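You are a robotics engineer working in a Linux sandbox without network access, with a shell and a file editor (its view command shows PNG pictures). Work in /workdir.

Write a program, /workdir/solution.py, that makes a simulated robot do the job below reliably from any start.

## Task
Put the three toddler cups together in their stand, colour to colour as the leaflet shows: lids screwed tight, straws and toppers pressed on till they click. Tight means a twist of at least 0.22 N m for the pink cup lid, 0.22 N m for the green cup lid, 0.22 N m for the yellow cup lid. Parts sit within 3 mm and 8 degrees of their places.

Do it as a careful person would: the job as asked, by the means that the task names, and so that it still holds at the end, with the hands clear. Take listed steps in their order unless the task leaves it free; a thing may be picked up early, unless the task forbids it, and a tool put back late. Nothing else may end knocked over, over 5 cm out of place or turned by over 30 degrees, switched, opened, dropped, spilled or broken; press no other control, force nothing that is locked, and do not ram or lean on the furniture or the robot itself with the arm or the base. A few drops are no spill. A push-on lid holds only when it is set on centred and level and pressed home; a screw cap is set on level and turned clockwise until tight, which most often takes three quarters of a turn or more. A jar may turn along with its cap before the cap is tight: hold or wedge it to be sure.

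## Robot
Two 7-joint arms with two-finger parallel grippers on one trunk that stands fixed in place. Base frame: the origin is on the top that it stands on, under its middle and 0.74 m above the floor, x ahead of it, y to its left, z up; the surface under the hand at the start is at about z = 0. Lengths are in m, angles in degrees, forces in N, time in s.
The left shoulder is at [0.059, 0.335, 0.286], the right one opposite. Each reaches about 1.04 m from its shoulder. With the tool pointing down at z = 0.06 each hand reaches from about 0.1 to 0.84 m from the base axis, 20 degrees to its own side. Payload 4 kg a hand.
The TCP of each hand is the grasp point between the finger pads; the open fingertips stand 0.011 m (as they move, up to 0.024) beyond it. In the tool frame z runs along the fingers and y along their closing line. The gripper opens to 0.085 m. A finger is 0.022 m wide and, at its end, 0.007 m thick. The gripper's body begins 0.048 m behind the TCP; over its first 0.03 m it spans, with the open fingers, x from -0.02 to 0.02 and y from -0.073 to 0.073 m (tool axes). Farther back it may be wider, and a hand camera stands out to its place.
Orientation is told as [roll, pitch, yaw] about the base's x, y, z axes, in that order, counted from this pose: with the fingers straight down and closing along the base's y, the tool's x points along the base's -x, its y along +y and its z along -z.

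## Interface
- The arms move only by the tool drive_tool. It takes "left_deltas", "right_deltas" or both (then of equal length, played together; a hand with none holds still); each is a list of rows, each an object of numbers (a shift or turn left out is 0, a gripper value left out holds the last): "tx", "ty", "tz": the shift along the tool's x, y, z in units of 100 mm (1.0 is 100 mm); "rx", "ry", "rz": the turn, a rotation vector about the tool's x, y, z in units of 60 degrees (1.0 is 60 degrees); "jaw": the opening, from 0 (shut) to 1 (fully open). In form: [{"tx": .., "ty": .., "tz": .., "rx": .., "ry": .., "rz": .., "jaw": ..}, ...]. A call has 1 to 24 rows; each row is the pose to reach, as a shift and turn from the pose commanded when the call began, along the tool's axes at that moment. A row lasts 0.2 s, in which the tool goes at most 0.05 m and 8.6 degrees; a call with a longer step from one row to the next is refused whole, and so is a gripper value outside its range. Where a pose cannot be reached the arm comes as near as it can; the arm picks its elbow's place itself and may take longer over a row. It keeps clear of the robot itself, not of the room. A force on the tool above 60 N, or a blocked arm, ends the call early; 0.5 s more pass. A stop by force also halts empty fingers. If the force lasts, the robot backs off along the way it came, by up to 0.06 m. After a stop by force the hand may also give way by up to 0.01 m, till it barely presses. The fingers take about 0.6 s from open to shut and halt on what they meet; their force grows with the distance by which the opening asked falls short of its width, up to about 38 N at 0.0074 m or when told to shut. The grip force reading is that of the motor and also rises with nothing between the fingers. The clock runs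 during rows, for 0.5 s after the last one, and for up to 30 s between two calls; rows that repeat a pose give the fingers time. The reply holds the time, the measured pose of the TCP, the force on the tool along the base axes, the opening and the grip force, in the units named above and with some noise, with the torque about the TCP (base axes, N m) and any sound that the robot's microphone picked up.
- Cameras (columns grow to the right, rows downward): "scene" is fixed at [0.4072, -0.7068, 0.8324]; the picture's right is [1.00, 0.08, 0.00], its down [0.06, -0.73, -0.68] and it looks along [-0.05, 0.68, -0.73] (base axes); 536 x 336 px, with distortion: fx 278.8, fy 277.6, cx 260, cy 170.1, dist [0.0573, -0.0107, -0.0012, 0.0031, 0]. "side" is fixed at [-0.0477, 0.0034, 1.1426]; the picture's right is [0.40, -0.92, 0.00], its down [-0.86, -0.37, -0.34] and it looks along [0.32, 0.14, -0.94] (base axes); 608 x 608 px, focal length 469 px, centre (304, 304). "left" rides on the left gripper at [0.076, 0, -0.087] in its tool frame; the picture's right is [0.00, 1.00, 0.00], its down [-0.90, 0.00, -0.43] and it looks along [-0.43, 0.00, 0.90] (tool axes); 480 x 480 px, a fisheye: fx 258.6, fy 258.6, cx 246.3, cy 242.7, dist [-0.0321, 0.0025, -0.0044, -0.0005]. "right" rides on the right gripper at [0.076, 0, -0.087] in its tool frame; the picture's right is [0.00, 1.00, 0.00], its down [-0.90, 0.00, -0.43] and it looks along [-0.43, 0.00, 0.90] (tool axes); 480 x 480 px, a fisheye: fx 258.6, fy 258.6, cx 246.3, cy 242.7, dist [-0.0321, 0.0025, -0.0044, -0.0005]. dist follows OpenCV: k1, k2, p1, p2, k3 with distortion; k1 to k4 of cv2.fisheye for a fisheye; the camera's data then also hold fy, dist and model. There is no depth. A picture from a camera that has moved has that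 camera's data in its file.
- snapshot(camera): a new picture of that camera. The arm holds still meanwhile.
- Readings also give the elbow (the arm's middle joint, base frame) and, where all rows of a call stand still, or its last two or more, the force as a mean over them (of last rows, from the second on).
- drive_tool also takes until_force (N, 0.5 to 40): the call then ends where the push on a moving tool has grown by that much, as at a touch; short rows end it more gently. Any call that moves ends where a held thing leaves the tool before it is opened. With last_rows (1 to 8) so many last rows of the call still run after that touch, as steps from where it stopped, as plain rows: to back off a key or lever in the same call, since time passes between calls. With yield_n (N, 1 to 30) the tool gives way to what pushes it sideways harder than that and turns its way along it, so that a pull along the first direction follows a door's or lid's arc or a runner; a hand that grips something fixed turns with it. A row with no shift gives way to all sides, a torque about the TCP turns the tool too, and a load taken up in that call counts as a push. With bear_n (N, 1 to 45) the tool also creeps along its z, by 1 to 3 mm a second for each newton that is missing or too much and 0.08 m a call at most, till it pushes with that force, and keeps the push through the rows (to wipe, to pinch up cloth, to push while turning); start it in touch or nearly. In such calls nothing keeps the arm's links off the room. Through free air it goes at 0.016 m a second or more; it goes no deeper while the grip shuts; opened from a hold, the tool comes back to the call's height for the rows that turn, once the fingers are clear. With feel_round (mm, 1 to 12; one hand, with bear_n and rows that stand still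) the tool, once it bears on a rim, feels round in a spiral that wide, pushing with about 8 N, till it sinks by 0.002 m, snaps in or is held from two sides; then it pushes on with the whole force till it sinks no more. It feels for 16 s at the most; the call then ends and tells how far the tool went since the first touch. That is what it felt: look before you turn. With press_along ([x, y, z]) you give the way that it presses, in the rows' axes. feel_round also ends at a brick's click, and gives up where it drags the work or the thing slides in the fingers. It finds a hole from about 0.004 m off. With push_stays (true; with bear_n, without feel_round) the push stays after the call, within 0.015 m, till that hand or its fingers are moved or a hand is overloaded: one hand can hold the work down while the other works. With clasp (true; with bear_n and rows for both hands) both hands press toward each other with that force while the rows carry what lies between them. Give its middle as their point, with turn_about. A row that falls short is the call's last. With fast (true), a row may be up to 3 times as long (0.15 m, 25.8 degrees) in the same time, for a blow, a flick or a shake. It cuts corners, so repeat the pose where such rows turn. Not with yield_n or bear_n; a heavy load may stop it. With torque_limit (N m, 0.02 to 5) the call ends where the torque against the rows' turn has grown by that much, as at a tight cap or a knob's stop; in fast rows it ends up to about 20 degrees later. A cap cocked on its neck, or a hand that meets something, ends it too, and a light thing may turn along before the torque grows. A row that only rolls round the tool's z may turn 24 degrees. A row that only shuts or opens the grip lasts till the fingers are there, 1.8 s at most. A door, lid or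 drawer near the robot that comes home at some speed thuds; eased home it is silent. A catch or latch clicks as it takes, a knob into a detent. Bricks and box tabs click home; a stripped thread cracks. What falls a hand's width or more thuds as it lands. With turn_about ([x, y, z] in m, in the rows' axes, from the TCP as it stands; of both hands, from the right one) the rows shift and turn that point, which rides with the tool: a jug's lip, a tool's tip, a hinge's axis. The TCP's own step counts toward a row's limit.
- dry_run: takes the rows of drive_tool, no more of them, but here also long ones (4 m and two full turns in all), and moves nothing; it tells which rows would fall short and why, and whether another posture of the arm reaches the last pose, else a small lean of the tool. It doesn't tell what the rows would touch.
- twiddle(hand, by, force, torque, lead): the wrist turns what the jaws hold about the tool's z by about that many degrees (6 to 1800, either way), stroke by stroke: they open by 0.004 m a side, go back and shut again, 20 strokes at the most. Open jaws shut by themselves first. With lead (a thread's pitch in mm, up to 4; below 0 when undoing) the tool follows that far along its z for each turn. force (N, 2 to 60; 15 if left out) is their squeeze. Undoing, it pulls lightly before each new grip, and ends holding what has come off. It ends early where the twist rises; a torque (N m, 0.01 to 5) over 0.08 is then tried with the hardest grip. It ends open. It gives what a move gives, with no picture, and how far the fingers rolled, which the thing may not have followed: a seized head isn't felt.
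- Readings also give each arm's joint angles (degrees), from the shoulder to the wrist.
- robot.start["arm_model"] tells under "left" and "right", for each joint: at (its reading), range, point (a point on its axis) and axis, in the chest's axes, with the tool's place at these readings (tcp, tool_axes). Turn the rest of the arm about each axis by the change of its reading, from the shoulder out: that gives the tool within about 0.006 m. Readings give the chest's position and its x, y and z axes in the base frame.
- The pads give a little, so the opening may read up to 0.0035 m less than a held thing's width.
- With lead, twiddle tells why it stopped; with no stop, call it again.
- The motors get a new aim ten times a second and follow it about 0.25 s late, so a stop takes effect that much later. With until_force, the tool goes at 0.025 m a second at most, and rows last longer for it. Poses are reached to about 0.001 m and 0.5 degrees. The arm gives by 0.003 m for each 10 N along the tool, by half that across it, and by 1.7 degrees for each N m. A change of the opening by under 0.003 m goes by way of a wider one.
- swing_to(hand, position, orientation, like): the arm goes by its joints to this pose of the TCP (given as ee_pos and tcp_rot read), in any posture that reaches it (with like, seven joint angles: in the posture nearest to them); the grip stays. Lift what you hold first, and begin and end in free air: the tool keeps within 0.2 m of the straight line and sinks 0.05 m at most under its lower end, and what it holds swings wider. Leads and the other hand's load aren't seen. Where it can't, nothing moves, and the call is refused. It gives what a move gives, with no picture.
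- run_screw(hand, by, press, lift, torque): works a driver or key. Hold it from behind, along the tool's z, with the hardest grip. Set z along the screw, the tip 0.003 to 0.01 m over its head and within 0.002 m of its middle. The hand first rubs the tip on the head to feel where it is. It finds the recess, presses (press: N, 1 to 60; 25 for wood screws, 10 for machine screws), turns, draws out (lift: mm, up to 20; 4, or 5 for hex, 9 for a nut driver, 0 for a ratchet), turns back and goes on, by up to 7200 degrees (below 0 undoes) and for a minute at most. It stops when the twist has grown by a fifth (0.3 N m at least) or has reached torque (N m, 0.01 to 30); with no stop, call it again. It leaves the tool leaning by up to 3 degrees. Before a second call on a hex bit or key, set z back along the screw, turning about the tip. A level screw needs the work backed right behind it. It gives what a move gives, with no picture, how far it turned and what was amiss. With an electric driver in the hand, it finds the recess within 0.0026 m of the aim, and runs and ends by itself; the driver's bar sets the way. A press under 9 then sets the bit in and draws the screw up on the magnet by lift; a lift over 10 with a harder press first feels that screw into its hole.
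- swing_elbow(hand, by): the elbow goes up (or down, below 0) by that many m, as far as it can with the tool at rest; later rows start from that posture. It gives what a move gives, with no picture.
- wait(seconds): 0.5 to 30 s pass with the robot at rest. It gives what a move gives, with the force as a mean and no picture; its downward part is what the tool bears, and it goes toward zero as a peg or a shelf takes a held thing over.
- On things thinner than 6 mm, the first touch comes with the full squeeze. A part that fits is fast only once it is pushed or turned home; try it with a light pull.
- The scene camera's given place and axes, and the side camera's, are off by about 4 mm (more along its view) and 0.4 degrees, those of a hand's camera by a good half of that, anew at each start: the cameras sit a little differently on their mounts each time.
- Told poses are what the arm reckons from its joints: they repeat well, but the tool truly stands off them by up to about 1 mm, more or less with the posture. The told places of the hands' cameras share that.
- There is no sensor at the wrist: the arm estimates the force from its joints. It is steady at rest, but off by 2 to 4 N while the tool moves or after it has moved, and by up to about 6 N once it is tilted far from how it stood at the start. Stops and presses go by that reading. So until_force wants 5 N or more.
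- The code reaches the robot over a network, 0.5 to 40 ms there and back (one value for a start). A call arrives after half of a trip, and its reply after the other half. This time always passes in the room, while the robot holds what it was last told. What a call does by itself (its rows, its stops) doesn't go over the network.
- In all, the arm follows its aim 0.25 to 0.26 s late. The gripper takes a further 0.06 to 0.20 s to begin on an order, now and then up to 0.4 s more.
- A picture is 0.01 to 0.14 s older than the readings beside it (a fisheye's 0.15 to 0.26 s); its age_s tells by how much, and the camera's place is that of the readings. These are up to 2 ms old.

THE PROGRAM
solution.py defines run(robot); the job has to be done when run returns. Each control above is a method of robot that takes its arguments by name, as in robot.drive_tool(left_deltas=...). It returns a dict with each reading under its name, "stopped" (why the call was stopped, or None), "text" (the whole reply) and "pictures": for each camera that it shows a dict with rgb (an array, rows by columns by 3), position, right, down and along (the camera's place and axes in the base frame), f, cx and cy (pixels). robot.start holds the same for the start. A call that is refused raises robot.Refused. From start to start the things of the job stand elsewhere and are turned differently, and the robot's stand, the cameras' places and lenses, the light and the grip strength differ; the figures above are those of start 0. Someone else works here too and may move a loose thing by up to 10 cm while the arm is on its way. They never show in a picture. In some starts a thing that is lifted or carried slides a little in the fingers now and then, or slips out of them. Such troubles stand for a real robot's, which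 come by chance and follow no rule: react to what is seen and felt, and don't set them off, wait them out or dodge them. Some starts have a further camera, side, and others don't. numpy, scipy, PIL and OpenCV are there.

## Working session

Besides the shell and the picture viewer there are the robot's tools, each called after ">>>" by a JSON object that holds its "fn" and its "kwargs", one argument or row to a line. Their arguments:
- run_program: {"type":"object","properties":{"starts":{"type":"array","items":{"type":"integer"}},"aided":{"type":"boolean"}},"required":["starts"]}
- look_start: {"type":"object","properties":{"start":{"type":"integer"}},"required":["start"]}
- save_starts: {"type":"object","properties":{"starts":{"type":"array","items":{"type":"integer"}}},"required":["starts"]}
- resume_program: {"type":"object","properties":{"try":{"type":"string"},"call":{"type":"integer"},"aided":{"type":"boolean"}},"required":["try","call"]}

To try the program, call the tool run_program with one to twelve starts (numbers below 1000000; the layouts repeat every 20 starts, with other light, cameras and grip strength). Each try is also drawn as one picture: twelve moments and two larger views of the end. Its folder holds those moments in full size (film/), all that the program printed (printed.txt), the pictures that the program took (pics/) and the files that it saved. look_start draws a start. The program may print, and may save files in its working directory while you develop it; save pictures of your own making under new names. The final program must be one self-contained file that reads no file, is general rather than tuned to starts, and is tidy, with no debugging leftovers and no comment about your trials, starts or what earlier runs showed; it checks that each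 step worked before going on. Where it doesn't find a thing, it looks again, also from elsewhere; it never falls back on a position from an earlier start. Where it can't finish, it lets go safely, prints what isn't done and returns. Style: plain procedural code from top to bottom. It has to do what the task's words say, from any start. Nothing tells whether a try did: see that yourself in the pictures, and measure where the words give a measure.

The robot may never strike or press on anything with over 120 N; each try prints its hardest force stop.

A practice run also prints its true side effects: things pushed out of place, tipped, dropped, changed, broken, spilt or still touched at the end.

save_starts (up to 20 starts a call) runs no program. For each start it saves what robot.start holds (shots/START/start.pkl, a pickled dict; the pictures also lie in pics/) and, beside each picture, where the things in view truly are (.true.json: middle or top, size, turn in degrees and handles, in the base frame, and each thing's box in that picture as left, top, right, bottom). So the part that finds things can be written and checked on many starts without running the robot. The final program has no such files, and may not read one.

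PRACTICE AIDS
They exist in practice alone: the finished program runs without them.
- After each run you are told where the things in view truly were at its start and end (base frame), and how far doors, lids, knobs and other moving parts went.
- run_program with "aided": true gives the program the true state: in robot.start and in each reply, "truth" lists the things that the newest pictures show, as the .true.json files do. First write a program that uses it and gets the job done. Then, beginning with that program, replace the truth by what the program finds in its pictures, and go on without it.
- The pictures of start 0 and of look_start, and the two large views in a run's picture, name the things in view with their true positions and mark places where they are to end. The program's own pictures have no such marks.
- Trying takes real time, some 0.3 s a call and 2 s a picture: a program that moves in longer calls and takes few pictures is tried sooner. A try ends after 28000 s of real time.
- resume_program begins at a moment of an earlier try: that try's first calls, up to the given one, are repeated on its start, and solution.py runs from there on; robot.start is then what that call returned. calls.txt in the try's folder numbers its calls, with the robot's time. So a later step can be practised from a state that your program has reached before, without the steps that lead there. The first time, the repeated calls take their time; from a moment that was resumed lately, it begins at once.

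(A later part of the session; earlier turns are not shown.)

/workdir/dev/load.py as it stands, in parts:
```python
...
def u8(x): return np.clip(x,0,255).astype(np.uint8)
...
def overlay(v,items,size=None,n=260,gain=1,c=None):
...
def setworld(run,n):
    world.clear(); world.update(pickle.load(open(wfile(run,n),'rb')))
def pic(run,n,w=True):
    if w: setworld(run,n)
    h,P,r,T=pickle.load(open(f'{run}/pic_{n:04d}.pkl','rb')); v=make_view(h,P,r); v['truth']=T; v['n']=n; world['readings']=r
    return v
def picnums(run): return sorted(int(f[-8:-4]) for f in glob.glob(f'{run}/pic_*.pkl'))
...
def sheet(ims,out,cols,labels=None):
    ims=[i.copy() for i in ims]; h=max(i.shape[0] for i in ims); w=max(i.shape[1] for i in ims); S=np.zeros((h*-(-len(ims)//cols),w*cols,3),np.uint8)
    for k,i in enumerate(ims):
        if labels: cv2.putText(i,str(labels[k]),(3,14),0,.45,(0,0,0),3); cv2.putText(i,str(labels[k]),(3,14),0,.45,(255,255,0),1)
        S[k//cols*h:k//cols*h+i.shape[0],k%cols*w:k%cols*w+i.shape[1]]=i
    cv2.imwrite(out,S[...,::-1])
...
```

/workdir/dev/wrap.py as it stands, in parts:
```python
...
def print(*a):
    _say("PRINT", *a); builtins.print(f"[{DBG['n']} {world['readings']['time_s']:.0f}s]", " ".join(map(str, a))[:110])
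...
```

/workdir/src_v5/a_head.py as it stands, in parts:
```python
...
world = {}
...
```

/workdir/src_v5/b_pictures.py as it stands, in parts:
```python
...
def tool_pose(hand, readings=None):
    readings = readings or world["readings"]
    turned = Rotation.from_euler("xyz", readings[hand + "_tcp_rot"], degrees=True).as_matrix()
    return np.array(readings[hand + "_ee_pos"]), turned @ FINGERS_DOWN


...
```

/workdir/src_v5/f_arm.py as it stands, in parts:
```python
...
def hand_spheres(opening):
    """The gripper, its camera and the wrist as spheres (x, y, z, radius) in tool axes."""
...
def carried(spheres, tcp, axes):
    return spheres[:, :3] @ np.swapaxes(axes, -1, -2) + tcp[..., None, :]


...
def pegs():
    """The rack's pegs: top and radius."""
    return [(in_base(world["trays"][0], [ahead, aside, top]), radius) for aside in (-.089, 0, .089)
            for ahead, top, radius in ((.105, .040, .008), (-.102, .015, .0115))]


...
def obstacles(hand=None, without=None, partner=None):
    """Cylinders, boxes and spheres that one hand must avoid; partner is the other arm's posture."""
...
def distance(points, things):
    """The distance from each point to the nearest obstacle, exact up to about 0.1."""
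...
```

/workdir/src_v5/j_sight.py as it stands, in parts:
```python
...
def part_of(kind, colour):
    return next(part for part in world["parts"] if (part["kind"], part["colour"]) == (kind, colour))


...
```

```bash
cd /workdir; cat src/i_plan.py; sed -n 1,110p src/h_move.py
```

```text
# ---------------------------------------------------------------- choosing grips and viewpoints

def grips_of(kind, holds=None):
    """Ways to hold a part: its pose in tool axes, its width there, the hand's lean and a cost."""
    grips = []
    for low, high, width, cost in holds or HOLDS[kind]:
        tip = fingertip(width)
        corners = np.array([(x, 0, tip - z) for x in (-PAD_HALF, PAD_HALF) for z in (0, .02)])
        for lean in np.arange(-135, 136, 15):
            axis = np.array([np.sin(np.radians(lean)), 0, -np.cos(np.radians(lean))])
            blind = 20 * (kind == "seal" and 0 < lean < 75)   # its disc would hide its tube from the camera
            for aside, depth in ((0, .007), (-.006, .004), (.006, .004)) if lean else ((0, .007),):
                anchor = np.array([aside, 0, tip - depth])
                for extra in (0, .005):
                    foot = anchor - axis * (low + extra + ((anchor - corners) @ axis).max())
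                    line = foot + np.arange(low, high, .001)[:, None] * axis
                    bite = np.sum((np.abs(line[:, 0]) < PAD_HALF - .0005) & (line[:, 2] < tip - .0005))
                    ball = foot + .026 * axis
                    if bite >= 7 and (kind != "topper" or abs(ball[0]) < .007 and ball[2] < tip - .004):
                        grips.append({"in hand": (foot, axis), "width": width, "lean": abs(lean),
                                      "cost": cost + blind + 2 * max(0, 14 - bite) + 1000 * (extra + abs(aside))})
    return grips


def spare_grips(kind):
    """Further ways to hold a part, from any side, that need not suit the stand."""
    grips = []
    for height, width in SPARE_HOLDS[kind]:
        for lean in np.arange(-180, 180, 15):
            axis = np.array([np.sin(np.radians(lean)), 0, -np.cos(np.radians(lean))])
            for depth, cost in ((.009, 5), (.004, 15)):
                foot = np.array([0, 0, fingertip(width) - depth]) - height * axis
                grips.append({"in hand": (foot, axis), "width": width, "lean": abs(lean),
                              "cost": cost + 400 * abs(height - length_of(kind) / 2)})
    return grips


def tilt_cost(degrees):
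    return .6 * degrees + .008 * degrees ** 2


def tool_on(pose, in_hand, closing):
    """The tool's pose when it holds a part at this pose, with its closing line as near to this as can be."""
    def frame(axis, line):
        line = unit(line - axis * (line @ axis)[..., None])
        return tool_axes(axis, line)

    axes = frame(pose[1], np.asarray(closing, float)) @ frame(in_hand[1], np.array([0, 1., 0])).T
    return pose[0] - axes @ in_hand[0], axes


def split_at(things, point):
    """Obstacles as two sets: what lies flat or stands right under a point, and the rest."""
    cylinders, boxes, spheres = things
    under = norm(cylinders[:, :2] - point[:2]) < .008
    flat = [box for box in boxes if box[0][2] + box[1][2] < RING_TOP]
    tall = [box for box in boxes if box[0][2] + box[1][2] >= RING_TOP]
    return (cylinders[under], flat, spheres[:0]), (cylinders[~under], tall, spheres)


def crowding(spheres, tcp, axes, support, hazards):
    """A cost that grows as the hand nears a hazard, and is infinite where it touches anything."""
    points = carried(spheres, tcp, axes)
    room = distance(points, hazards) - spheres[:, 3]
    free = (room.min(-1) > 0) & ((distance(points, support) - spheres[:, 3]).min(-1) > 0)
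    return np.where(free, 10 * (np.clip(1 - room / .012, 0, 1) ** 2).sum(-1), np.inf)


def stances(hand, kind, pose, grip, lift, things):
    """The ways for one hand to stand at a part with this grip, come up to it and lift it."""
    tcp, axes = tool_on(pose, grip["in hand"], circle(pose[1], 24))
    shut, sets = hand_spheres(grip["width"]), split_at(things, pose[0])
    usable = (axes[:, 2, 2] < -.1) & (hand_clearance(shut, tcp, axes, things) > 0)
    if not usable.any():
        return None
    tcp, axes, fingers = tcp[usable], axes[usable], axes[usable, :, 2]
    joints = postures(hand, np.array([tcp, tcp - STAND_OFF * fingers, tcp + lift * UP]), axes)
    cost = strain(joints).max(0) + tilt_cost(angle_between(fingers, -UP))[:, None]
    usable = np.isfinite(cost).any(1)
    if not usable.any():
        return None
    tcp, axes, fingers, cost, joints = tcp[usable], axes[usable], fingers[usable], cost[usable], joints[0, usable]
    tight = np.max([crowding(shut, tcp + share * lift * UP, axes, *sets) for share in (0, .5, 1)], 0)
    openings = np.minimum(grip["width"] + np.array([.018, .009]), FULL_OPENING)
    wide = [extra + np.max([crowding(hand_spheres(opening), tcp, axes, *sets),
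                            crowding(hand_spheres(opening), tcp - .3 * STAND_OFF * fingers, axes, *sets),
                            crowding(hand_spheres(max(opening, PEEP)), tcp - STAND_OFF * fingers, axes, *sets)], 0)
            for opening, extra in zip(openings, (0, 12))]
    cost = cost + np.maximum(tight, np.min(wide, 0))[:, None]
    i, k = np.nonzero(np.isfinite(cost))
    room = arm_clearance(hand, joints[i, k], things) if len(i) else np.zeros(0)
    i, k, room = i[room > 0], k[room > 0], room[room > 0]
    if not len(i):
        return None
    return {"closing": axes[i, :, 1], "joints": joints[i, k], "opening": openings[np.argmin(wide, 0)][i],
            "cost": cost[i, k] + 800 * np.clip(.04 - room, 0, 1)}


def stance_at(options, k):
    return {key: values[k] for key, values in options.items()}


def lift_for(part):
    """How far a loose part is lifted: clear of a ring that it is in, and little where it lies behind the leaflet."""
    middle = middle_of(part["kind"], part["pose"])
    if any(norm((middle - ring_place(colour, 0))[:2]) < .025 for colour in COLOURS):
        return max(LIFT, HOVER[part["kind"]] - part["pose"][0][2])
    return LIFT if on_table(middle, LEAFLET_HALF + .03) else .015


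def hover_of(part):
    """How far over its seat a part hangs before it goes in."""
    return HOVER[part["kind"]] - seat_of(part)[0][2]


def plan_carry(part, rest=None, known=None):
    """The best hand, grip and two stances for taking a part to its seat, or to a resting pose; or None."""
    kind, best, known = part["kind"], None, {} if known is None else known
    goal, lift = (rest, LIFT) if rest else (seat_of(part), hover_of(part))
    things = {hand: obstacles(hand, part_of(kind, part["colour"]), parked(other(hand))[2]) for hand in HANDS}

    def least_cost(grip):
        tilts = [abs(angle_between(pose[1], UP) - grip["lean"]) for pose in (part["pose"], goal)]
        return grip["cost"] + sum(map(tilt_cost, tilts))

    def stances_at(hand, pose, grip, up):
        key = hand, np.r_[np.ravel(pose), np.ravel(grip["in hand"])].tobytes()
        if key not in known:
            known[key] = stances(hand, kind, pose, grip, up, things[hand])
        return known[key]

    for grip in sorted(grips_of(kind) + (spare_grips(kind) if rest else []), key=least_cost):
        if least_cost(grip) > (best["cost"] - 20 if best else 300):
            break
        body = solids(part_cylinders(kind, grip["in hand"]))
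        if hand_clearance(hand_spheres(grip["width"] + .009), np.zeros(3), np.eye(3), body) < -.0005:
            continue
        for hand in HANDS:
            pick = stances_at(hand, part["pose"], grip, lift_for(part))
            put = pick and stances_at(hand, goal, grip, lift)
            if not put:
                continue
            way = travel(pick["joints"], joints_of(hand))
            beyond = max(0, -SIDE[hand] * part["pose"][0][1] - .15)
            cost = (pick["cost"] + .1 * way - 15 * (way < 25) + 400 * beyond)[:, None] + put["cost"] + grip["cost"]
            cost += .2 * travel(pick["joints"][:, None], put["joints"]) + 50 * part["failed with"].count(hand)
            i, j = np.unravel_index(cost.argmin(), cost.shape)
            if not best or cost[i, j] < best["cost"]:
                best = {"hand": hand, "grip": grip, "cost": cost[i, j],
                        "pick": stance_at(pick, i), "put": stance_at(put, j)}
    return best


def resting_places(kind, tilts, point, count):
    """Poses on roomy, level places that both arms can work at, the nearest to a point first."""
    spots = level_grid(np.arange(.2, .47, .02), np.arange(-.4, .45, .02), .006).reshape(-1, 3)
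    cylinders, boxes, spheres = obstacles()
    raised = [box for box in boxes if box[0][2] + box[1][2] > TRAY_FLOOR + .001]
    room = distance(spots, (cylinders, raised, spheres)) * (spots[:, 1] > world["corner"][1] + .1)
    cost = .3 * norm(spots - point) + .2 * np.abs(spots[:, 1]) - 3 * np.minimum(room, .09)
    chosen = []
    for k in np.argsort(cost):
        if room[k] > .045 and on_table(spots[k], LEAFLET_HALF) and all(norm(spots[k] - it) > .08 for it in chosen):
            chosen.append(spots[k])
    return [resting(kind, spot, tilt, azimuth) for spot in chosen[:count] for tilt in tilts
            for azimuth in range(0, 360, 45 if tilt else 360)]


def plan_relay(part):
    """A resting pose to which a part can be brought, and from which it can be taken for its seat; or None."""
    kind, known, options = part["kind"], {}, []
    for rest in resting_places(kind, RESTS[kind][:2], part["pose"][0], 4):
        first = plan_carry(part, rest, known)
        second = first and plan_carry({**part, "pose": rest}, None, known)
        if second:
            options.append((first["cost"] + second["cost"], rest))
        if len(options) == 4 or second and is_upright(rest):
            break
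    return min(options, key=lambda option: option[0])[1] if options else None


def pushes_for(part):
    """The free ways to push a part along: where the fingertips start, their stroke, and the room gained."""
    middle, skin = middle_of(part["kind"], part["pose"]), load_spheres(part["kind"], part["pose"])[:, :3]
    floor, around = floor_at(middle), obstacles(without=part)
    skin[:, 2] = np.maximum(skin[:, 2], floor + .007)
    tall, pushes = split_at(around, middle)[1], []
    for way in heading(np.arange(0, 360, 15)):
        room = distance(skin + np.arange(0, .065, .01)[:, None, None] * way, around).min(1)
        far = .01 * np.cumprod(room[1:] > min(room[0], .002)).sum()
        gain = min(distance(middle + far * way, tall), .08) - distance(middle, tall)
        if far > .015 and gain > 0 and on_table(middle + (far + .05) * way):
            aside = np.abs((skin - middle) @ np.cross(way, UP))
            back = ((middle - skin[aside < aside.min() + .014]) @ way).max() + .018
            pushes += [(at_height(middle - back * way, floor + up), (far + .008) * way, gain) for up in (.009, .016)]
    return pushes


def plan_nudge(part):
    """A push with the shut fingertips that brings a hemmed-in part into more room; or None."""
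    azimuth, tilt, spun = np.mgrid[0:360:20, 5:70:15, 0:360:45].reshape(3, -1)
    turns, shut, best = leaning(azimuth, tilt) @ spin(2, np.radians(spun)), hand_spheres(0), None
    for hand in HANDS:
        before, after = (obstacles(hand, without, parked(other(hand))[2]) for without in (None, part))
        for tip, stroke, gain in pushes_for(part):
            axes, cost = turns, tilt_cost(tilt) / 2 - 3000 * gain + 50 * part["failed with"].count(hand)
            for share, back in ((0, 0), (1, 0), (.33, 0), (.66, 0), (0, .3), (0, 1), (1, .5), (1, 1)):
                tcp = tip + share * stroke - (fingertip(0) + back * STAND_OFF) * axes[:, :, 2]
                if len(axes):
                    room = hand_clearance(shut, tcp, axes, after if share else before)
                    axes, cost = axes[room > .0005], (cost + 2000 * np.clip(.006 - room, 0, 1))[room > .0005]
            tcp = tip - fingertip(0) * axes[:, :, 2]
            joints = postures(hand, np.array([tcp, tcp - STAND_OFF * axes[:, :, 2], tcp + stroke]), axes)
            cost = cost[:, None] + strain(joints).max(0)
            for i, k in zip(*np.unravel_index(np.argsort(cost, None)[:20], cost.shape)):
                if cost[i, k] < (best["cost"] if best else np.inf):
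                    if arm_clearance(hand, joints[:, i, k], after).min() > .005:
                        best = {"hand": hand, "cost": cost[i, k], "tcp": tcp[i], "axes": axes[i], "stroke": stroke,
                                "joints": joints[0, i, k]}
    return best


def plan_put(part, goal, lift, like):
    """The stance for putting a held part down as it now sits in the fingers."""
    hand = part["holder"]
    put = stances(hand, part["kind"], goal, part, lift, obstacles(hand))
    if not put:
        raise RuntimeError("it sits badly in the fingers")
    return stance_at(put, (put["cost"] + .5 * travel(put["joints"], like)).argmin())


def viewpoint(hand, part, target, axes, like, aside=0., slant=0.):
    """Where the tool, turned this way, best stands for a close look at a point of a part; or None."""
    spheres, things, screens = hand_shape(hand), obstacles(hand), obstacles(hand, part)
    pitch, sideways, far = (grid.ravel() for grid in np.meshgrid(
        np.radians([-22, -12, 0, 10, 22, 32, 42]), [-.3, -.15, 0, .15, .3], np.arange(.14, .33, .02)))
    rays = unit(np.stack([-np.sin(pitch), sideways, np.cos(pitch)], -1))
    tcp = target - (far[:, None] * rays + CAMERA) @ axes.T
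    joints, effort = nearest_posture(hand, tcp, axes, like)
    cost = 600 * far + .3 * effort + 60 * np.abs(np.abs(sideways) - aside)
    cost += (.5 + slant / 20) * np.abs(angle_between(rays @ axes.T, -UP) - slant)
    cost += 1500 * np.clip(CRUISE + .01 - tcp[:, 2], 0, 1) * (not is_loaded(hand))
    own = np.zeros((0, 8)), [], spheres[spheres[:, 2] > -.05] + [0, 0, 0, .015]
    for k in np.argsort(cost):
        if (np.isfinite(cost[k]) and hand_clearance(spheres, tcp[k], axes, things) > .018
                and arm_clearance(hand, joints[k], things) > .005
                and in_sight(CAMERA, CAMERA + far[k] * rays[k], own, .01)
                and in_sight(tcp[k] + axes @ CAMERA, target, screens)):
            return tcp[k], axes, joints[k]
    return None
# ---------------------------------------------------------------- moving
# Whatever goes wrong on the way raises RuntimeError; the main loop recovers from it.

def take_note(sound):
    """A snap is the part in hand clicking home; a pop is the nearest straw springing out of its lid."""
    if sound == "snap" and world["current"]:
        world["current"]["clicked"] = True
    if sound == "pop":
        hands = np.array([tool_pose(hand)[0] for hand in HANDS])
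        colour = min(COLOURS, key=lambda colour: norm(hands - ring_place(colour, SEATED["topper"])).min())
        part_of("straw", colour).update(clicked=False, done=False)


def command(name, **arguments):
    reply = getattr(world["robot"], name)(**arguments)
    if "left_ee_pos" in reply:
        world["readings"] = reply
    for sound in reply.get("heard", "").split(", "):
        take_note(sound)
    reason = reply.get("stopped") or ""
    if any(words in reason for words in ("left the tool", "blocked", "passed its limit")):
        raise RuntimeError(reason)
    return reply


def attempt(step, *arguments):
    """Runs a step; tells what went wrong, and returns whether it worked."""
    try:
        step(*arguments)
    except (RuntimeError, world["robot"].Refused) as trouble:
        part = world["current"]
        print(f"{part['colour']} {part['kind']}:" if part else "Setback:", trouble)
        return False
    return True


def joints_of(hand):
    return np.array(world["readings"][hand + "_joint angles"])


def opening_of(hand):
    return world["readings"][hand + "_width"]


def look(hand):
    command("wait", seconds=.5)
    return make_view(hand, command("snapshot", camera=hand)["pictures"][hand], world["readings"])


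def set_opening(hand, opening):
    command("drive_tool", **{hand + "_deltas": [{"jaw": float(min(1, opening / FULL_OPENING))}]})


def drive(hand, tcp, axes, step=.02, **options):
    """Moves the tool in a straight line, by this step a row."""
    start, start_axes = tool_pose(hand)
    shift, twist = (tcp - start) @ start_axes, Rotation.from_matrix(start_axes.T @ axes).as_rotvec(degrees=True)
    count = int(np.clip(np.ceil(max(norm(shift) / step, norm(twist) / 4)), 1, 24))
    whole = np.r_[shift / .1, twist / 60]
    rows = [dict(zip(("tx", "ty", "tz", "rx", "ry", "rz"), (whole * (k + 1) / count).tolist())) for k in range(count)]
    return command("drive_tool", **{hand + "_deltas": rows}, **options)


def roll(hand, degrees, step, **options):
    """Turns the tool about its own axis, clockwise as seen from the wrist."""
    count = int(np.clip(np.ceil(abs(degrees) / step), 1, 24))
    rows = [{"rz": float(degrees / 60 * (k + 1) / count)} for k in range(count)]
    return command("drive_tool", **{hand + "_deltas": rows}, **options)


def rise(hand, by, step=.012, **options):
    tcp, axes = tool_pose(hand)
    return drive(hand, tcp + by * UP, axes, step, **options)


def is_near(hand, tcp, axes, metres, degrees):
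    here, here_axes = tool_pose(hand)
    return norm(here - tcp) < metres and angle_between(here_axes.T, axes.T).max() < degrees


def align(hand, tcp, axes, tries=3):
    """Brings the tool exactly to a pose close by."""
    for _ in range(tries):
        if not is_near(hand, tcp, axes, .00025, .2):
            drive(hand, tcp, axes)


def is_loaded(hand):
    return any(part["holder"] == hand for part in world["parts"])


def hand_shape(hand):
    """The hand and what it holds, as spheres in tool axes."""
    loads = [load_spheres(part["kind"], part["in hand"]) for part in world["parts"] if part["holder"] == hand]
    return np.concatenate([hand_spheres(opening_of(hand))] + loads)


def keeps_aloft(hand, tcp, axes, way):
    """Whether the hand stays high, and a load over the table, except close by the ends of a way."""
    points, ends = carried(way["spheres"], tcp, axes), way["ends"]
    climb = 2 * np.clip(norm((points[..., None, :, :] - ends)[..., :2]) - .03, 0, None)
    lowest = CRUISE + way["spheres"][:, 3]
    if is_loaded(hand):
        lowest = np.where(on_table(tcp, LEAFLET_HALF)[..., None], lowest, np.inf)
    return (points[..., 2] > np.minimum((ends[..., 2] + climb).min(-2) - .012, lowest)).all(-1) | way["low"]


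def swing_is_clear(hand, start, end, offset, way):
    """Whether the arm can go from one posture to another; offset is the model's error at the first."""
    spheres, things, margin = way["spheres"], way["things"], way["margin"]
```

```bash
cd /workdir; export OMP_NUM_THREADS=1 OPENBLAS_NUM_THREADS=1; sed -n 95,228p src/f_arm.py; grep "\[369 601s\]   cmd" runs/028_start400/log.txt | cut -c200-; cat > dev/b1.py <<'E'
exec(open('dev/load.py').read())
run='runs/028_start400'; print([n for n in picnums(run) if 355<n<425])
ims=[]
for n in [n for n in picnums(run) if 358<n<372]:
    v=pic(run,n); pose=(np.array([0.1846,-0.3077,0.0184])-np.array([-0.4929,-0.8583,0.1431])*.04925,np.array([-0.4929,-0.8583,0.1431]))
    ims+= [overlay(v,[('seal',pose)],size=.2,n=480),u8(v['rgb'])]
sheet(ims,'v/b1.png',2); print(world['trays'],world['corner'],pegs())
E
python3 dev/b1.py
```

```text
    """The gripper, its camera and the wrist as spheres (x, y, z, radius) in tool axes."""
    y, z = opening / 2, fingertip(opening)
    finger = [(x, y + .0035, z - .003, .0037) for x in (-.008, -.0027, .0027, .008)]
    finger += [(x, y + .0065, z - back, .007) for x in (-.0047, .0047) for back in (.012, .021, .031)]
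    finger += [(0, y + .012, z - .044, .014), (0, y + .017, z - .056, .016), (0, y / 2 + .033, -.075, .023),
               (0, .025, -.072, .023), (.06, .018, -.165, .033)]
    body = [(0, 0, -.07, .022), (0, 0, -.11, .045), (.079, 0, -.098, .026), (.05, 0, -.122, .024)]
    body += [(0, 0, -back, .052) for back in (.15, .19, .23, .27, .31)]
    return np.array(finger + [(x, -y, z, r) for x, y, z, r in finger] + body)


def load_spheres(kind, pose):
    """A held part as small spheres over its skin, in the axes of its pose."""
    points = [pose[0] + z * pose[1] + (r - .004) * circle(pose[1], 10 if r > .008 else 2)
              for low, high, r in BULK[kind] for z in np.linspace(low, high, int((high - low) / .025) + 2)]
    points = np.concatenate(points)
    return np.c_[points, np.full(len(points), .004)]


def carried(spheres, tcp, axes):
    return spheres[:, :3] @ np.swapaxes(axes, -1, -2) + tcp[..., None, :]


def link_spheres(hand, joints):
    elbow, wrist = (p[..., None, :] for p in forward(hand, joints)[:2])
    share = np.linspace(0, 1, 6)[:, None]
    return np.concatenate([elbow + .5 * share * (shoulder(hand) - elbow), wrist + share * (elbow - wrist)], -2)


# ---------------------------------------------------------------- what stands in the way

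def part_cylinders(kind, pose, margin=0.):
    return [rod(pose[0] + pose[1] * (low - margin), pose[0] + pose[1] * (high + margin), r + margin)
            for low, high, r in BULK[kind]]


def rod(start, end, radius):
    start, end = np.array(start), np.array(end)
    return [*(start + end) / 2, *unit(end - start), norm(end - start) / 2, radius]


def slab(xs, ys, zs, frame=np.zeros(3)):
    """A box given by its spans in a frame (x, y, heading): middle, half sizes and axes."""
    spans = np.array([xs, ys, zs])
    return in_base(frame, spans.mean(1)), np.ptp(spans, axis=1) / 2, turn(UP, frame[2])


def pegs():
    """The rack's pegs: top and radius."""
    return [(in_base(world["trays"][0], [ahead, aside, top]), radius) for aside in (-.089, 0, .089)
            for ahead, top, radius in ((.105, .040, .008), (-.102, .015, .0115))]


def solids(cylinders):
    return np.reshape(cylinders, (-1, 8)), [], np.zeros((0, 4))


def obstacles(hand=None, without=None, partner=None):
    """Cylinders, boxes and spheres that one hand must avoid; partner is the other arm's posture."""
    cylinders = [rod((0, 0, 0), (0, 0, .1), .056), rod((-.003, 0, .1), (-.2, 0, .94), .03)]
    cylinders += [rod(at_height(shoulder(h), 0), at_height(shoulder(h), .36), .054) for h in HANDS]
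    boxes = [slab((-9, 9), (-9, 9), (-9, 0)), slab((-.125, .072), (-.035, .035), (.06, .127))]
    if "corner" in world:
        x, y = world["corner"]
        boxes += [slab((x - .008, 9), (-9, 9), (-9, 9)), slab((-9, 9), (y + 1.29, 9), (-9, 9)),
                  slab((x - .16, 9), (-9, y - .08), (-9, 9)), slab((-9, x - .085), (y + 1.081, 9), (-9, .128))]
        boxes += [slab((0, 9), (-LEAFLET_HALF, LEAFLET_HALF), (0, TRAY_FLOOR), np.r_[world["leaflet"], 0])]
        x, y = TRAY_HALF
        for tray in world["trays"]:
            boxes += [slab((-x, x), (-y, y), (0, TRAY_FLOOR), tray)]
            boxes += [slab(xs, ys, (0, TRAY_RIM), tray) for way in (1, -1) for xs, ys in
                      (((way * x, way * (x - .007)), (-y, y)), ((-x, x), (way * y, way * (y - .007))))]
        cylinders += [rod(at_height(top, 0), top, radius + .002) for top, radius in pegs()]
    if "stand" in world:
        cylinders += [rod(ring_place(colour, 0), ring_place(colour, RING_TOP), .035) for colour in COLOURS]
        boxes += [slab((-.15, .15), (-.056, .044), (0, PLATE_TOP), world["stand"])]
    for part in world["parts"]:
        if part["pose"] is not None and part is not without:
            cylinders += part_cylinders(part["kind"], part["pose"], .002 * (not part["seated"]))
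    spheres = np.zeros((0, 4))
    if hand:
        joints = joints_of(other(hand)) if partner is None else partner
        own = hand_spheres(world["readings"][other(hand) + "_width"])
        links = link_spheres(other(hand), joints)
        spheres = np.r_[np.c_[carried(own, *forward(other(hand), joints)[2:]), own[:, 3] + .004][own[:, 3] > .005],
                        np.c_[links, np.full(len(links), .075)]]
    return np.array(cylinders), boxes, spheres


def distance(points, things):
    """The distance from each point to the nearest obstacle, exact up to about 0.1."""
    cylinders, boxes, spheres = things
    flat = np.nan_to_num(points.reshape(-1, 3))
    least = np.full(len(flat), .2)
    low, high = flat.min(0) - .1, flat.max(0) + .1
    for middle, half, axes in boxes:
        if (np.abs(middle - (low + high) / 2) < np.abs(axes) @ half + (high - low) / 2).all():
            gap = np.abs(axes.T @ (flat - middle).T) - half[:, None]
            least = np.minimum(least, np.sqrt((np.maximum(gap, 0) ** 2).sum(0)) + np.minimum(gap.max(0), 0))
    for half, thickness in ((LEAFLET_HALF, .014), (LEAFLET_CORE, 9)) if "leaflet" in world else ():
        off = flat - at_height(world["leaflet"], 0)
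        before = off @ LEAFLET_FACE
        gap = np.c_[np.maximum(before - .008, -before - thickness), np.abs(off[:, 1]) - half, off[:, 2] - LEAFLET_TOP]
        least = np.minimum(least, np.maximum(.8 * norm(np.maximum(gap, 0)) - (gap.max(1) < 0), gap.max(1)))
    square = (flat ** 2).sum(1)[:, None]
    for shapes in (cylinders, spheres):
        size = shapes[:, -2:].sum(1) if shapes is cylinders else shapes[:, 3]
        shapes = shapes[((shapes[:, :3] > low - size[:, None]) & (shapes[:, :3] < high + size[:, None])).all(1)]
        apart = square - 2 * flat @ shapes[:, :3].T + (shapes[:, :3] ** 2).sum(1)
        if shapes.shape[1] == 4:
            gaps = np.sqrt(np.abs(apart)) - shapes[:, 3]
        else:
            along = flat @ shapes[:, 3:6].T - (shapes[:, :3] * shapes[:, 3:6]).sum(1)
            radial, axial = np.sqrt(np.abs(apart - along ** 2)) - shapes[:, 7], np.abs(along) - shapes[:, 6]
            gaps = np.maximum(np.maximum(radial, axial), np.sqrt(np.maximum(radial, 0) ** 2 + np.maximum(axial, 0) ** 2)
                              - (np.maximum(radial, axial) < 0))
        least = np.minimum(least, gaps.min(1, initial=1))
    return least.reshape(points.shape[:-1])


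def hand_clearance(spheres, tcp, axes, things):
    return (distance(carried(spheres, tcp, axes), things) - spheres[:, 3]).min(-1)


def arm_clearance(hand, joints, things):
    return distance(link_spheres(hand, joints), things).min(-1) - .062


def in_sight(eye, point, things, short=.035):
    """Whether nothing stands between a camera and a point."""
    steps = np.arange(short, norm(eye - point) - .03, .008)
    return len(steps) == 0 or distance(point + steps[:, None] * unit(eye - point), things).min() > 0


far along as the tool got [] pos [0.1527, -0.3719, 0.0333] F [1.9, -2.1, 2.7] 
[358, 362, 365, 378, 381, 384, 387, 390, 393, 398, 401, 404, 407, 410, 413, 417, 420]
[array([ 0.355, -0.266,  0.   ]), array([0.365, 0.467, 0.   ])] [ 0.647 -0.459] [(array([ 0.46 , -0.355,  0.04 ]), 0.008), (array([ 0.253, -0.355,  0.015]), 0.0115), (array([ 0.46 , -0.266,  0.04 ]), 0.008), (array([ 0.253, -0.266,  0.015]), 0.0115), (array([ 0.46 , -0.177,  0.04 ]), 0.008), (array([ 0.253, -0.177,  0.015]), 0.0115)]
```

View /workdir/v/b1.png

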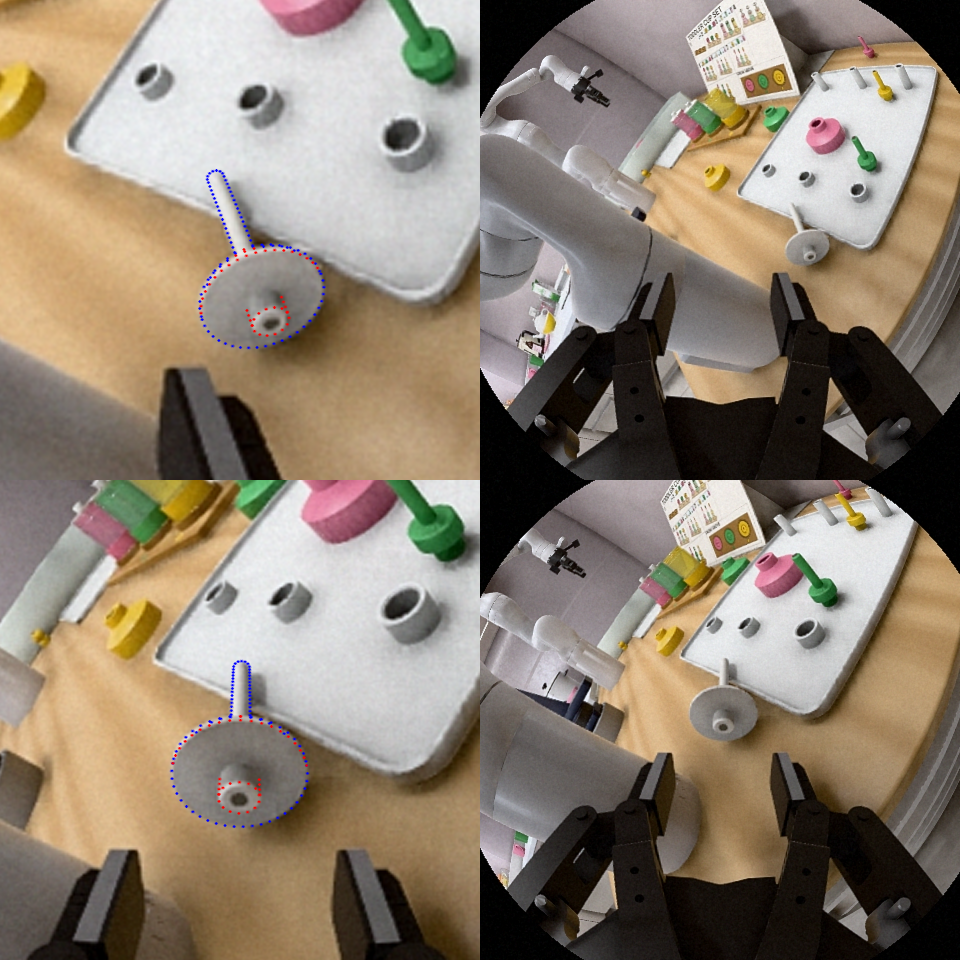

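```bash
cd /workdir; export OMP_NUM_THREADS=1 OPENBLAS_NUM_THREADS=1; cat > dev/b2.py <<'E'
exec(open('dev/load.py').read())
run='runs/028_start400'; setworld(run,360); C=pickle.load(open(run+'/calls.pkl','rb'))
for n,name,a,r in C:
    if 363<=n<=372 or any(k-1<=n<=k for k in (424,481,535,589,643,697)):
        h='right'; world['readings']=r
        rows=a.get(h+'_deltas')
        tcp,ax=tool_pose(h); th=obstacles(h,part_of('seal','yellow')); sp=hand_spheres(r[h+'_width']); d=distance(carried(sp,tcp,ax),th)-sp[:,3]
        print(n,name,rows and len(rows),rows and {k:round(v,2) for k,v in rows[-1].items() if abs(v)>.005},r['time_s'],r[h+'_ee_pos'],r[h+'_tcp_rot'],'F',r[h+'_ft_force'],'T',r[h+'_torque'],np.round(r[h+'_joint angles']).astype(int),'STOP' if r.get('stopped') else '', f'clear {d.min():.4f} sphere {sp[d.argmin()]}')
E
python3 dev/b2.py; sed -n 1,94p src/f_arm.py
```

```text
363 swing_to None None 593.9 [0.1399, -0.412, 0.0474] [-66.1, 40.0, 177.1] F [1.2, -1.0, 3.8] T [-0.27, 0.49, 0.15] [-94  66  -2 118 -16  68 132]  clear 0.0126 sphere [-0.0047  0.0314  0.0092  0.007 ]
364 wait None None 594.9 [0.1397, -0.4124, 0.0476] [-65.9, 40.0, 177.2] F [1.5, -1.0, 3.5] T [-0.3, 0.49, 0.16] [-94  66  -2 118 -16  67 132]  clear 0.0128 sphere [-0.0047  0.0314  0.0092  0.007 ]
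# ---------------------------------------------------------------- the arms

SIDE = {"left": 1, "right": -1}
UPPER_ARM, FOREARM, HAND_LENGTH = .4208, .3143, .3095
# The first limit keeps the wrist before the trunk; the sixth keeps it from straightening and flipping over.
JOINT_LOW = np.array([-125, -126, -175, 2, -175, 6, -175])
JOINT_HIGH = np.array([125, 126, 175, 145, 175, 117, 175])
CAMERA = np.array([.076, 0, -.087])
FULL_OPENING, PAD_HALF = .085, .011
FINGERS_DOWN = np.diag([-1.0, 1.0, -1.0])


def other(hand):
    return HANDS[1 - HANDS.index(hand)]


def shoulder(hand):
    return np.array([.06, .33 * SIDE[hand], .2858])


def joint_signs(hand):
    s = SIDE[hand]
    return np.array([-s, 1, s, 1, s, 1, s])


def spin(axis, radians):
    """Rotation matrices about the base's y (1) or z (2) axis."""
    i, j = (axis + 1) % 3, (axis + 2) % 3
    m = np.zeros(np.shape(radians) + (3, 3))
    m[..., axis, axis] = 1
    m[..., i, i] = m[..., j, j] = np.cos(radians)
    m[..., j, i], m[..., i, j] = np.sin(radians), -np.sin(radians)
    return m


def forward(hand, joints):
    """Elbow, wrist, TCP and tool axes at these joint angles."""
    a = np.moveaxis(np.radians(joints) * joint_signs(hand), -1, 0)
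    upper = spin(2, a[0]) @ spin(1, a[1])
    fore = upper @ spin(2, a[2]) @ spin(1, a[3])
    axes = fore @ spin(2, a[4]) @ spin(1, a[5]) @ spin(2, a[6] + np.pi)
    elbow = shoulder(hand) + UPPER_ARM * upper[..., 2]
    wrist = elbow + FOREARM * fore[..., 2]
    return elbow, wrist, wrist + HAND_LENGTH * axes[..., 2], axes


def postures(hand, tcp, axes, elbows=(0, -30, 30, -60, 60)):
    """Joint angles for a pose, with several elbows; NaN where there are none."""
    reach = (tcp - HAND_LENGTH * axes[..., 2] - shoulder(hand))[..., None, :]
    twist = np.radians(elbows)
    with np.errstate(invalid="ignore"):
        bend = np.arccos((norm(reach) ** 2 - UPPER_ARM ** 2 - FOREARM ** 2) / (2 * UPPER_ARM * FOREARM))
        out, up = FOREARM * np.sin(bend), UPPER_ARM + FOREARM * np.cos(bend)
        flat = norm(reach[..., :2])
        aside = np.arcsin(out * np.sin(twist) / flat)
        pan = np.arctan2(reach[..., 1], reach[..., 0]) - aside
        lean = np.arctan2(flat * np.cos(aside), reach[..., 2]) - np.arctan2(out * np.cos(twist), up)
        fore = spin(2, pan) @ spin(1, lean) @ spin(2, twist) @ spin(1, bend)
        m = np.swapaxes(fore, -1, -2) @ (axes * [-1, -1, 1])[..., None, :, :]
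        joints = np.stack(np.broadcast_arrays(
            pan, lean, twist, bend, np.arctan2(m[..., 1, 2], m[..., 0, 2]),
            np.arccos(np.clip(m[..., 2, 2], -1, 1)), np.arctan2(m[..., 2, 1], -m[..., 2, 0])), -1)
        return (np.degrees(joints) * joint_signs(hand) + 180) % 360 - 180


def strain(joints):
    """A cost that grows near the joint limits and is infinite at them."""
    margin = np.minimum(joints - JOINT_LOW, JOINT_HIGH - joints) / [2, 1, 2, 1, 2, 1, 2]
    cost = (np.clip(22 - margin, 0, None) ** 2).sum(-1) / 6 + .25 * np.abs(joints[..., 2])
    return np.where(margin.min(-1) > 4, cost + .1 * np.abs(joints[..., 4]), np.inf)


def travel(a, b):
    difference = np.abs(a - b)
    return difference.max(-1) + .1 * difference.sum(-1)


def tool_axes(fingers, closing):
    return np.stack(np.broadcast_arrays(np.cross(closing, fingers), closing, fingers), -1)


def leaning(azimuth, tilt):
    """Tool axes with the camera toward this azimuth, and the hand leant that way by the tilt."""
    azimuth, tilt = np.broadcast_arrays(azimuth, np.radians(tilt))
    fingers = -np.sin(tilt)[..., None] * heading(azimuth) - np.cos(tilt)[..., None] * UP
    return tool_axes(fingers, heading(azimuth - 90))


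def fingertip(opening):
    """How far the fingertips stand beyond the TCP."""
    return np.sqrt(.0575 ** 2 - (opening / 2 - .0057) ** 2) - .033


def hand_spheres(opening):Traceback (most recent call last):
  File "/workdir/dev/b2.py", line 7, in <module>
    tcp,ax=tool_pose(h); th=obstacles(h,part_of('seal','yellow')); sp=hand_spheres(r[h+'_width']); d=distance(carried(sp,tcp,ax),th)-sp[:,3]
           ~~~~~~~~~^^^
  File "/workdir/src/b_pictures.py", line 27, in tool_pose
    turned = Rotation.from_euler("xyz", readings[hand + "_tcp_rot"], degrees=True).as_matrix()
                                        ~~~~~~~~^^^^^^^^^^^^^^^^^^^
KeyError: 'right_tcp_rot'
```

```bash
cd /workdir; export OMP_NUM_THREADS=1 OPENBLAS_NUM_THREADS=1; sed -i "s/^    if 363<=n<=372 or any(k-1<=n<=k for k in (424,481,535,589,643,697)):/    if name!='snapshot' and (363<=n<=372 or any(k-1<=n<=k for k in (424,481,535,589,643,697))):/" dev/b2.py; python3 dev/b2.py; sed -n 110,231p src/h_move.py
```

```text
363 swing_to None None 593.9 [0.1399, -0.412, 0.0474] [-66.1, 40.0, 177.1] F [1.2, -1.0, 3.8] T [-0.27, 0.49, 0.15] [-94  66  -2 118 -16  68 132]  clear 0.0126 sphere [-0.0047  0.0314  0.0092  0.007 ]
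364 wait None None 594.9 [0.1397, -0.4124, 0.0476] [-65.9, 40.0, 177.2] F [1.5, -1.0, 3.5] T [-0.3, 0.49, 0.16] [-94  66  -2 118 -16  67 132]  clear 0.0128 sphere [-0.0047  0.0314  0.0092  0.007 ]
366 drive_tool 1 {'jaw': 0.38} 596.8 [0.1397, -0.4123, 0.0476] [-65.9, 40.0, 177.2] F [1.6, -1.0, 3.6] T [-0.31, 0.45, 0.08] [-94  66  -2 118 -16  67 132]  clear 0.0183 sphere [-0.0047  0.0223  0.0116  0.007 ]
367 drive_tool 1 {'tz': 0.02, 'ry': -0.01} 597.5 [0.1398, -0.4101, 0.0472] [-65.4, 39.6, 177.5] F [0.8, -1.2, 3.3] T [-0.17, 0.37, -0.05] [-94  66  -2 119 -16  66 132]  clear 0.0178 sphere [-0.0047  0.0223  0.0116  0.007 ]
368 drive_tool 4 {'tz': 0.38} 599.6 [0.1516, -0.3757, 0.0352] [-65.6, 39.6, 177.5] F [0.9, -2.4, 2.0] T [0.14, 0.28, 0.06] [-93  68  -3 124 -18  59 133]  clear 0.0058 sphere [-0.0047  0.0223  0.0116  0.007 ]
369 drive_tool 3 {'tz': 0.12} 600.8 [0.1527, -0.3719, 0.0333] [-65.4, 39.6, 177.6] F [1.9, -2.1, 2.7] T [0.12, 0.51, 0.12] [-93  69  -3 124 -18  58 134] STOP clear 0.0039 sphere [-0.0047  0.0223  0.0116  0.007 ]
370 drive_tool 1 {'jaw': 0.51} 601.7 [0.1519, -0.3698, 0.037] [-65.8, 39.8, 177.4] F [-0.6, 1.3, 8.5] T [0.04, 0.18, -0.13] [-93  69  -3 125 -18  58 134]  clear 0.0043 sphere [-0.0047  0.0278  0.0104  0.007 ]
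371 drive_tool 5 {'tz': -0.5} 603.2 [0.1372, -0.4175, 0.0492] [-65.7, 39.7, 177.5] F [2.0, 0.5, 2.4] T [-0.01, 0.31, -0.03] [-94  65  -2 118 -15  68 131]  clear 0.0161 sphere [-0.0047  0.0283  0.0102  0.007 ]
372 drive_tool 1 {'jaw': 0.59} 604.1 [0.1371, -0.4172, 0.0493] [-65.7, 39.7, 177.4] F [2.3, 0.0, 2.6] T [0.09, 0.4, -0.09] [-94  66  -2 118 -15  68 131]  clear 0.0144 sphere [-0.0047  0.0314  0.0092  0.007 ]
423 drive_tool 4 {'tx': 0.01, 'tz': 0.37} 695.7 [0.1521, -0.3763, 0.0354] [-65.6, 40.1, 177.4] F [3.1, -2.3, 2.6] T [0.09, 0.47, 0.28] [-93  69  -3 124 -18  59 134]  clear 0.0059 sphere [-0.0047  0.0227  0.0115  0.007 ]
424 drive_tool 4 {'tx': -0.01, 'tz': 0.12} 697.1 [0.1544, -0.3705, 0.0334] [-65.3, 40.1, 177.6] F [2.4, -0.5, 3.9] T [0.06, 0.36, 0.03] [-93  69  -3 125 -18  57 134] STOP clear 0.0040 sphere [-0.0047  0.0225  0.0116  0.007 ]
480 drive_tool 4 {'tz': 0.38} 793.1 [0.1513, -0.3754, 0.0346] [-65.4, 39.6, 177.8] F [2.0, -2.5, 1.9] T [0.19, 0.42, 0.16] [-93  68  -3 124 -17  58 133]  clear 0.0051 sphere [-0.0047  0.0225  0.0116  0.007 ]
481 drive_tool 3 {'tz': 0.12} 794.4 [0.1535, -0.3714, 0.0335] [-65.1, 39.6, 178.1] F [4.1, -1.3, 3.3] T [0.07, 0.38, 0.27] [-93  69  -3 125 -18  57 134] STOP clear 0.0040 sphere [-0.0047  0.0225  0.0116  0.007 ]
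534 drive_tool 4 {'tz': 0.39, 'rx': -0.01} 887.2 [0.1513, -0.3757, 0.0359] [-65.3, 39.8, 177.5] F [3.2, -1.6, 2.7] T [-0.1, 0.48, 0.18] [-93  68  -3 124 -18  59 134]  clear 0.0065 sphere [-0.0047  0.0225  0.0116  0.007 ]
535 drive_tool 3 {'ty': 0.01, 'tz': 0.12} 888.6 [0.1544, -0.3695, 0.033] [-64.5, 39.8, 178.0] F [3.9, -1.6, 3.2] T [-0.21, 0.51, 0.3] [-93  69  -4 125 -18  56 134] STOP clear 0.0036 sphere [-0.0047  0.0225  0.0116  0.007 ]
588 drive_tool 4 {'tz': 0.38, 'rx': -0.01} 982.8 [0.1517, -0.3763, 0.036] [-64.8, 39.5, 178.3] F [1.6, -1.2, 1.5] T [0.26, 0.26, 0.1] [-93  68  -3 124 -17  58 133]  clear 0.0065 sphere [-0.0047  0.0225  0.0116  0.007 ]
589 drive_tool 4 {'ty': 0.01, 'tz': 0.12, 'ry': 0.01} 984.5 [0.1549, -0.3673, 0.0332] [-64.6, 39.5, 177.9] F [1.2, -2.0, 2.9] T [-0.02, 0.23, -0.08] [-93  69  -3 126 -19  56 134] STOP clear 0.0037 sphere [-0.0047  0.0225  0.0116  0.007 ]
642 drive_tool 4 {'tz': 0.38, 'rx': -0.01, 'rz': 0.01} 1076.1 [0.1513, -0.3758, 0.0346] [-65.6, 39.7, 177.4] F [2.6, -1.9, 2.3] T [0.14, 0.56, 0.09] [-93  69  -2 124 -18  59 134]  clear 0.0052 sphere [-0.0047  0.0225  0.0116  0.007 ]
643 drive_tool 4 {'tz': 0.12} 1077.4 [0.1531, -0.3722, 0.0334] [-65.4, 39.7, 177.6] F [2.6, -2.0, 2.4] T [0.07, 0.29, -0.04] [-93  69  -3 124 -18  58 134] STOP clear 0.0040 sphere [-0.0047  0.0225  0.0116  0.007 ]
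696 drive_tool 4 {'ty': 0.01, 'tz': 0.38, 'rx': -0.01} 1167.3 [0.1519, -0.3762, 0.0343] [-65.4, 40.0, 177.6] F [3.4, -2.3, 3.6] T [-0.17, 0.59, 0.28] [-93  69  -3 124 -18  59 134]  clear 0.0049 sphere [-0.0047  0.0225  0.0116  0.007 ]
697 drive_tool 4 {'tz': 0.12} 1168.7 [0.1534, -0.372, 0.0331] [-64.9, 39.6, 178.0] F [4.1, -1.4, 5.8] T [-0.35, 0.37, 0.28] [-93  69  -3 125 -18  57 134] STOP clear 0.0036 sphere [-0.0047  0.0225  0.0116  0.007 ]
    spheres, things, margin = way["spheres"], way["things"], way["margin"]
    share = np.linspace(0, 1, int(travel(start, end) / 1.5) + 4)[:, None]
    joints = start + share * (end - start)
    tcp, axes = forward(hand, joints)[2:]
    tcp = tcp + (1 - share) * offset
    bulge = norm(np.cross(tcp - tcp[0], unit(tcp[-1] - tcp[0]))).max()
    if bulge > .16 or tcp[:, 2].min() < tcp[[0, -1], 2].min() - .035 or not keeps_aloft(hand, tcp, axes, way).all():
        return False
    strides = norm(np.diff(carried(spheres[-1:], tcp, axes)[:, 0], axis=0)) + norm(np.diff(tcp, axis=0))
    gone = np.r_[0, np.cumsum(strides)] / 2
    for room, enough in ((hand_clearance(spheres, tcp, axes, things), margin),
                         (arm_clearance(hand, joints, things), .005)):
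        needed = np.minimum(room[0] + 7 * margin * gone, room[-1] + 7 * margin * (gone[-1] - gone)) - .002
        if (room < np.minimum(needed, enough)).any():
            return False
    return True


def nearest_posture(hand, tcp, axes, like):
    """The easiest posture for a pose, coming from another; and its cost, infinite if there is none."""
    options = postures(hand, tcp, axes)
    cost = np.nan_to_num(strain(options) + travel(options, like), nan=np.inf, posinf=np.inf)
    best = cost.argmin(-1)[..., None]
    return np.take_along_axis(options, best[..., None], -2)[..., 0, :], cost.min(-1)


def waypoints(hand, start, goal, way, count):
    """Roomy postures above and round the two ends of a way, and between them."""
    groups = [start + rng.uniform(-.1, 1.1, (8 * count, 1)) * (goal - start) + rng.normal(0, 20, (8 * count, 7))]
    for end in (start, goal):
        tcp, axes = forward(hand, end)[2:]
        shifts = rng.normal(0, .04, (4 * count, 3)) + rng.uniform(0, .2, (4 * count, 1)) * (UP - axes[:, 2]) / 2
        turns = rng.normal(0, 10, (4 * count, 3))
        shifts[:4], turns[:4] = np.outer([.03, .07, .12, .2], UP), 0
        axes = Rotation.from_rotvec(turns, degrees=True).as_matrix() @ axes
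        groups.append(nearest_posture(hand, tcp + shifts, axes, end)[0])
    stops = []
    for group, margins, most in zip(groups, (2, 1, 1), (count, count // 3, count // 3)):
        group = group[np.isfinite(strain(group))]
        group = group[keeps_aloft(hand, *forward(hand, group)[2:], way)][:3 * most]
        if len(group):
            roomy = hand_clearance(way["spheres"], *forward(hand, group)[2:], way["things"]) > margins * way["margin"]
            stops += list(group[roomy & (arm_clearance(hand, group, way["things"]) > .005)][:most])
    return stops


def route(hand, goal, margin, count, low, direct):
    """Postures to swing through, one after another, from here to the goal; or None."""
    start, spheres = joints_of(hand), hand_shape(hand)
    ends = np.array([carried(spheres, *pose) for pose in (tool_pose(hand), forward(hand, goal)[2:])])
    way = {"spheres": spheres, "things": obstacles(hand), "margin": margin, "ends": ends, "low": low}
    offset = tool_pose(hand)[0] - forward(hand, start)[2]
    if direct and swing_is_clear(hand, start, goal, offset, way):
        return [goal]
    nodes = np.array([start, goal] + waypoints(hand, start, goal, way, count))
    heights = forward(hand, nodes)[2][:, 2]
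    cost = travel(nodes[:, None], nodes[None]) + 15
    cost += 500 * is_loaded(hand) * np.clip(heights - max(heights[1], .18), 0, None)   # a load is carried low
    cost[0, 1] = np.inf
    clear = set()
    for _ in range(15 * count):
        before = dijkstra(cost, indices=0, return_predecessors=True)[1]
        path = [1]
        while path[0] > 0:
            path.insert(0, before[path[0]])
        if path[0] < 0:
            return None
        for a, b in zip(path, path[1:]):
            if (a, b) in clear or swing_is_clear(hand, nodes[a], nodes[b], offset * (a == 0), way):
                clear.add((a, b))
            else:
                cost[a, b] = cost[b, a] = np.inf
                break
        else:
            return list(nodes[path[1:]])
    return None


def go(hand, tcp, axes, like=None):
    """Swings the arm to a pose in free air, along a clear way."""
    goal, cost = nearest_posture(hand, tcp, axes, joints_of(hand) if like is None else like)
    if not np.isfinite(cost):
        raise RuntimeError("a pose is out of reach")
    if travel(goal, joints_of(hand)) < 10 and is_near(hand, tcp, axes, .002, 2):
        return
    if hand_clearance(hand_shape(hand), tcp, axes, obstacles(hand)) < -.001:
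        raise RuntimeError("there is no room for the hand")
    direct = True
    for margin, count, low in ((.02, 40, False), (.012, 60, False), (.012, 60, True), (.008, 90, True),
                               (.006, 90, True)):
        path = route(hand, goal, margin, count, low, direct)
        try:
            for joints in path or ():
                position, turned = forward(hand, joints)[2:]
                orientation = Rotation.from_matrix(turned @ FINGERS_DOWN).as_euler("xyz", degrees=True)
                command("swing_to", hand=hand, position=position.tolist(), orientation=orientation.tolist(),
                        like=joints.tolist())
        except world["robot"].Refused:
            direct, path = False, None
        if path:
            return
    raise RuntimeError("there is no clear way for the arm")


def parked(hand):
    """The pose and posture in which an arm waits."""
    tcp, axes = np.array([.29, .5 if hand == "left" else -.42, .34]), leaning(0, 0)
    return tcp, axes, postures(hand, tcp, axes)[0]


def park(hand):
    go(hand, *parked(hand))


def ready(hand, opening):
    """Gets the other arm out of the way, and opens this hand where there is room for that."""
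    park(other(hand))
    if abs(opening_of(hand) - opening) > .003:
        room = hand_clearance(hand_spheres(opening), *tool_pose(hand), obstacles(hand))
        if opening > opening_of(hand) and room < 0:
            park(hand)
        set_opening(hand, opening)
```

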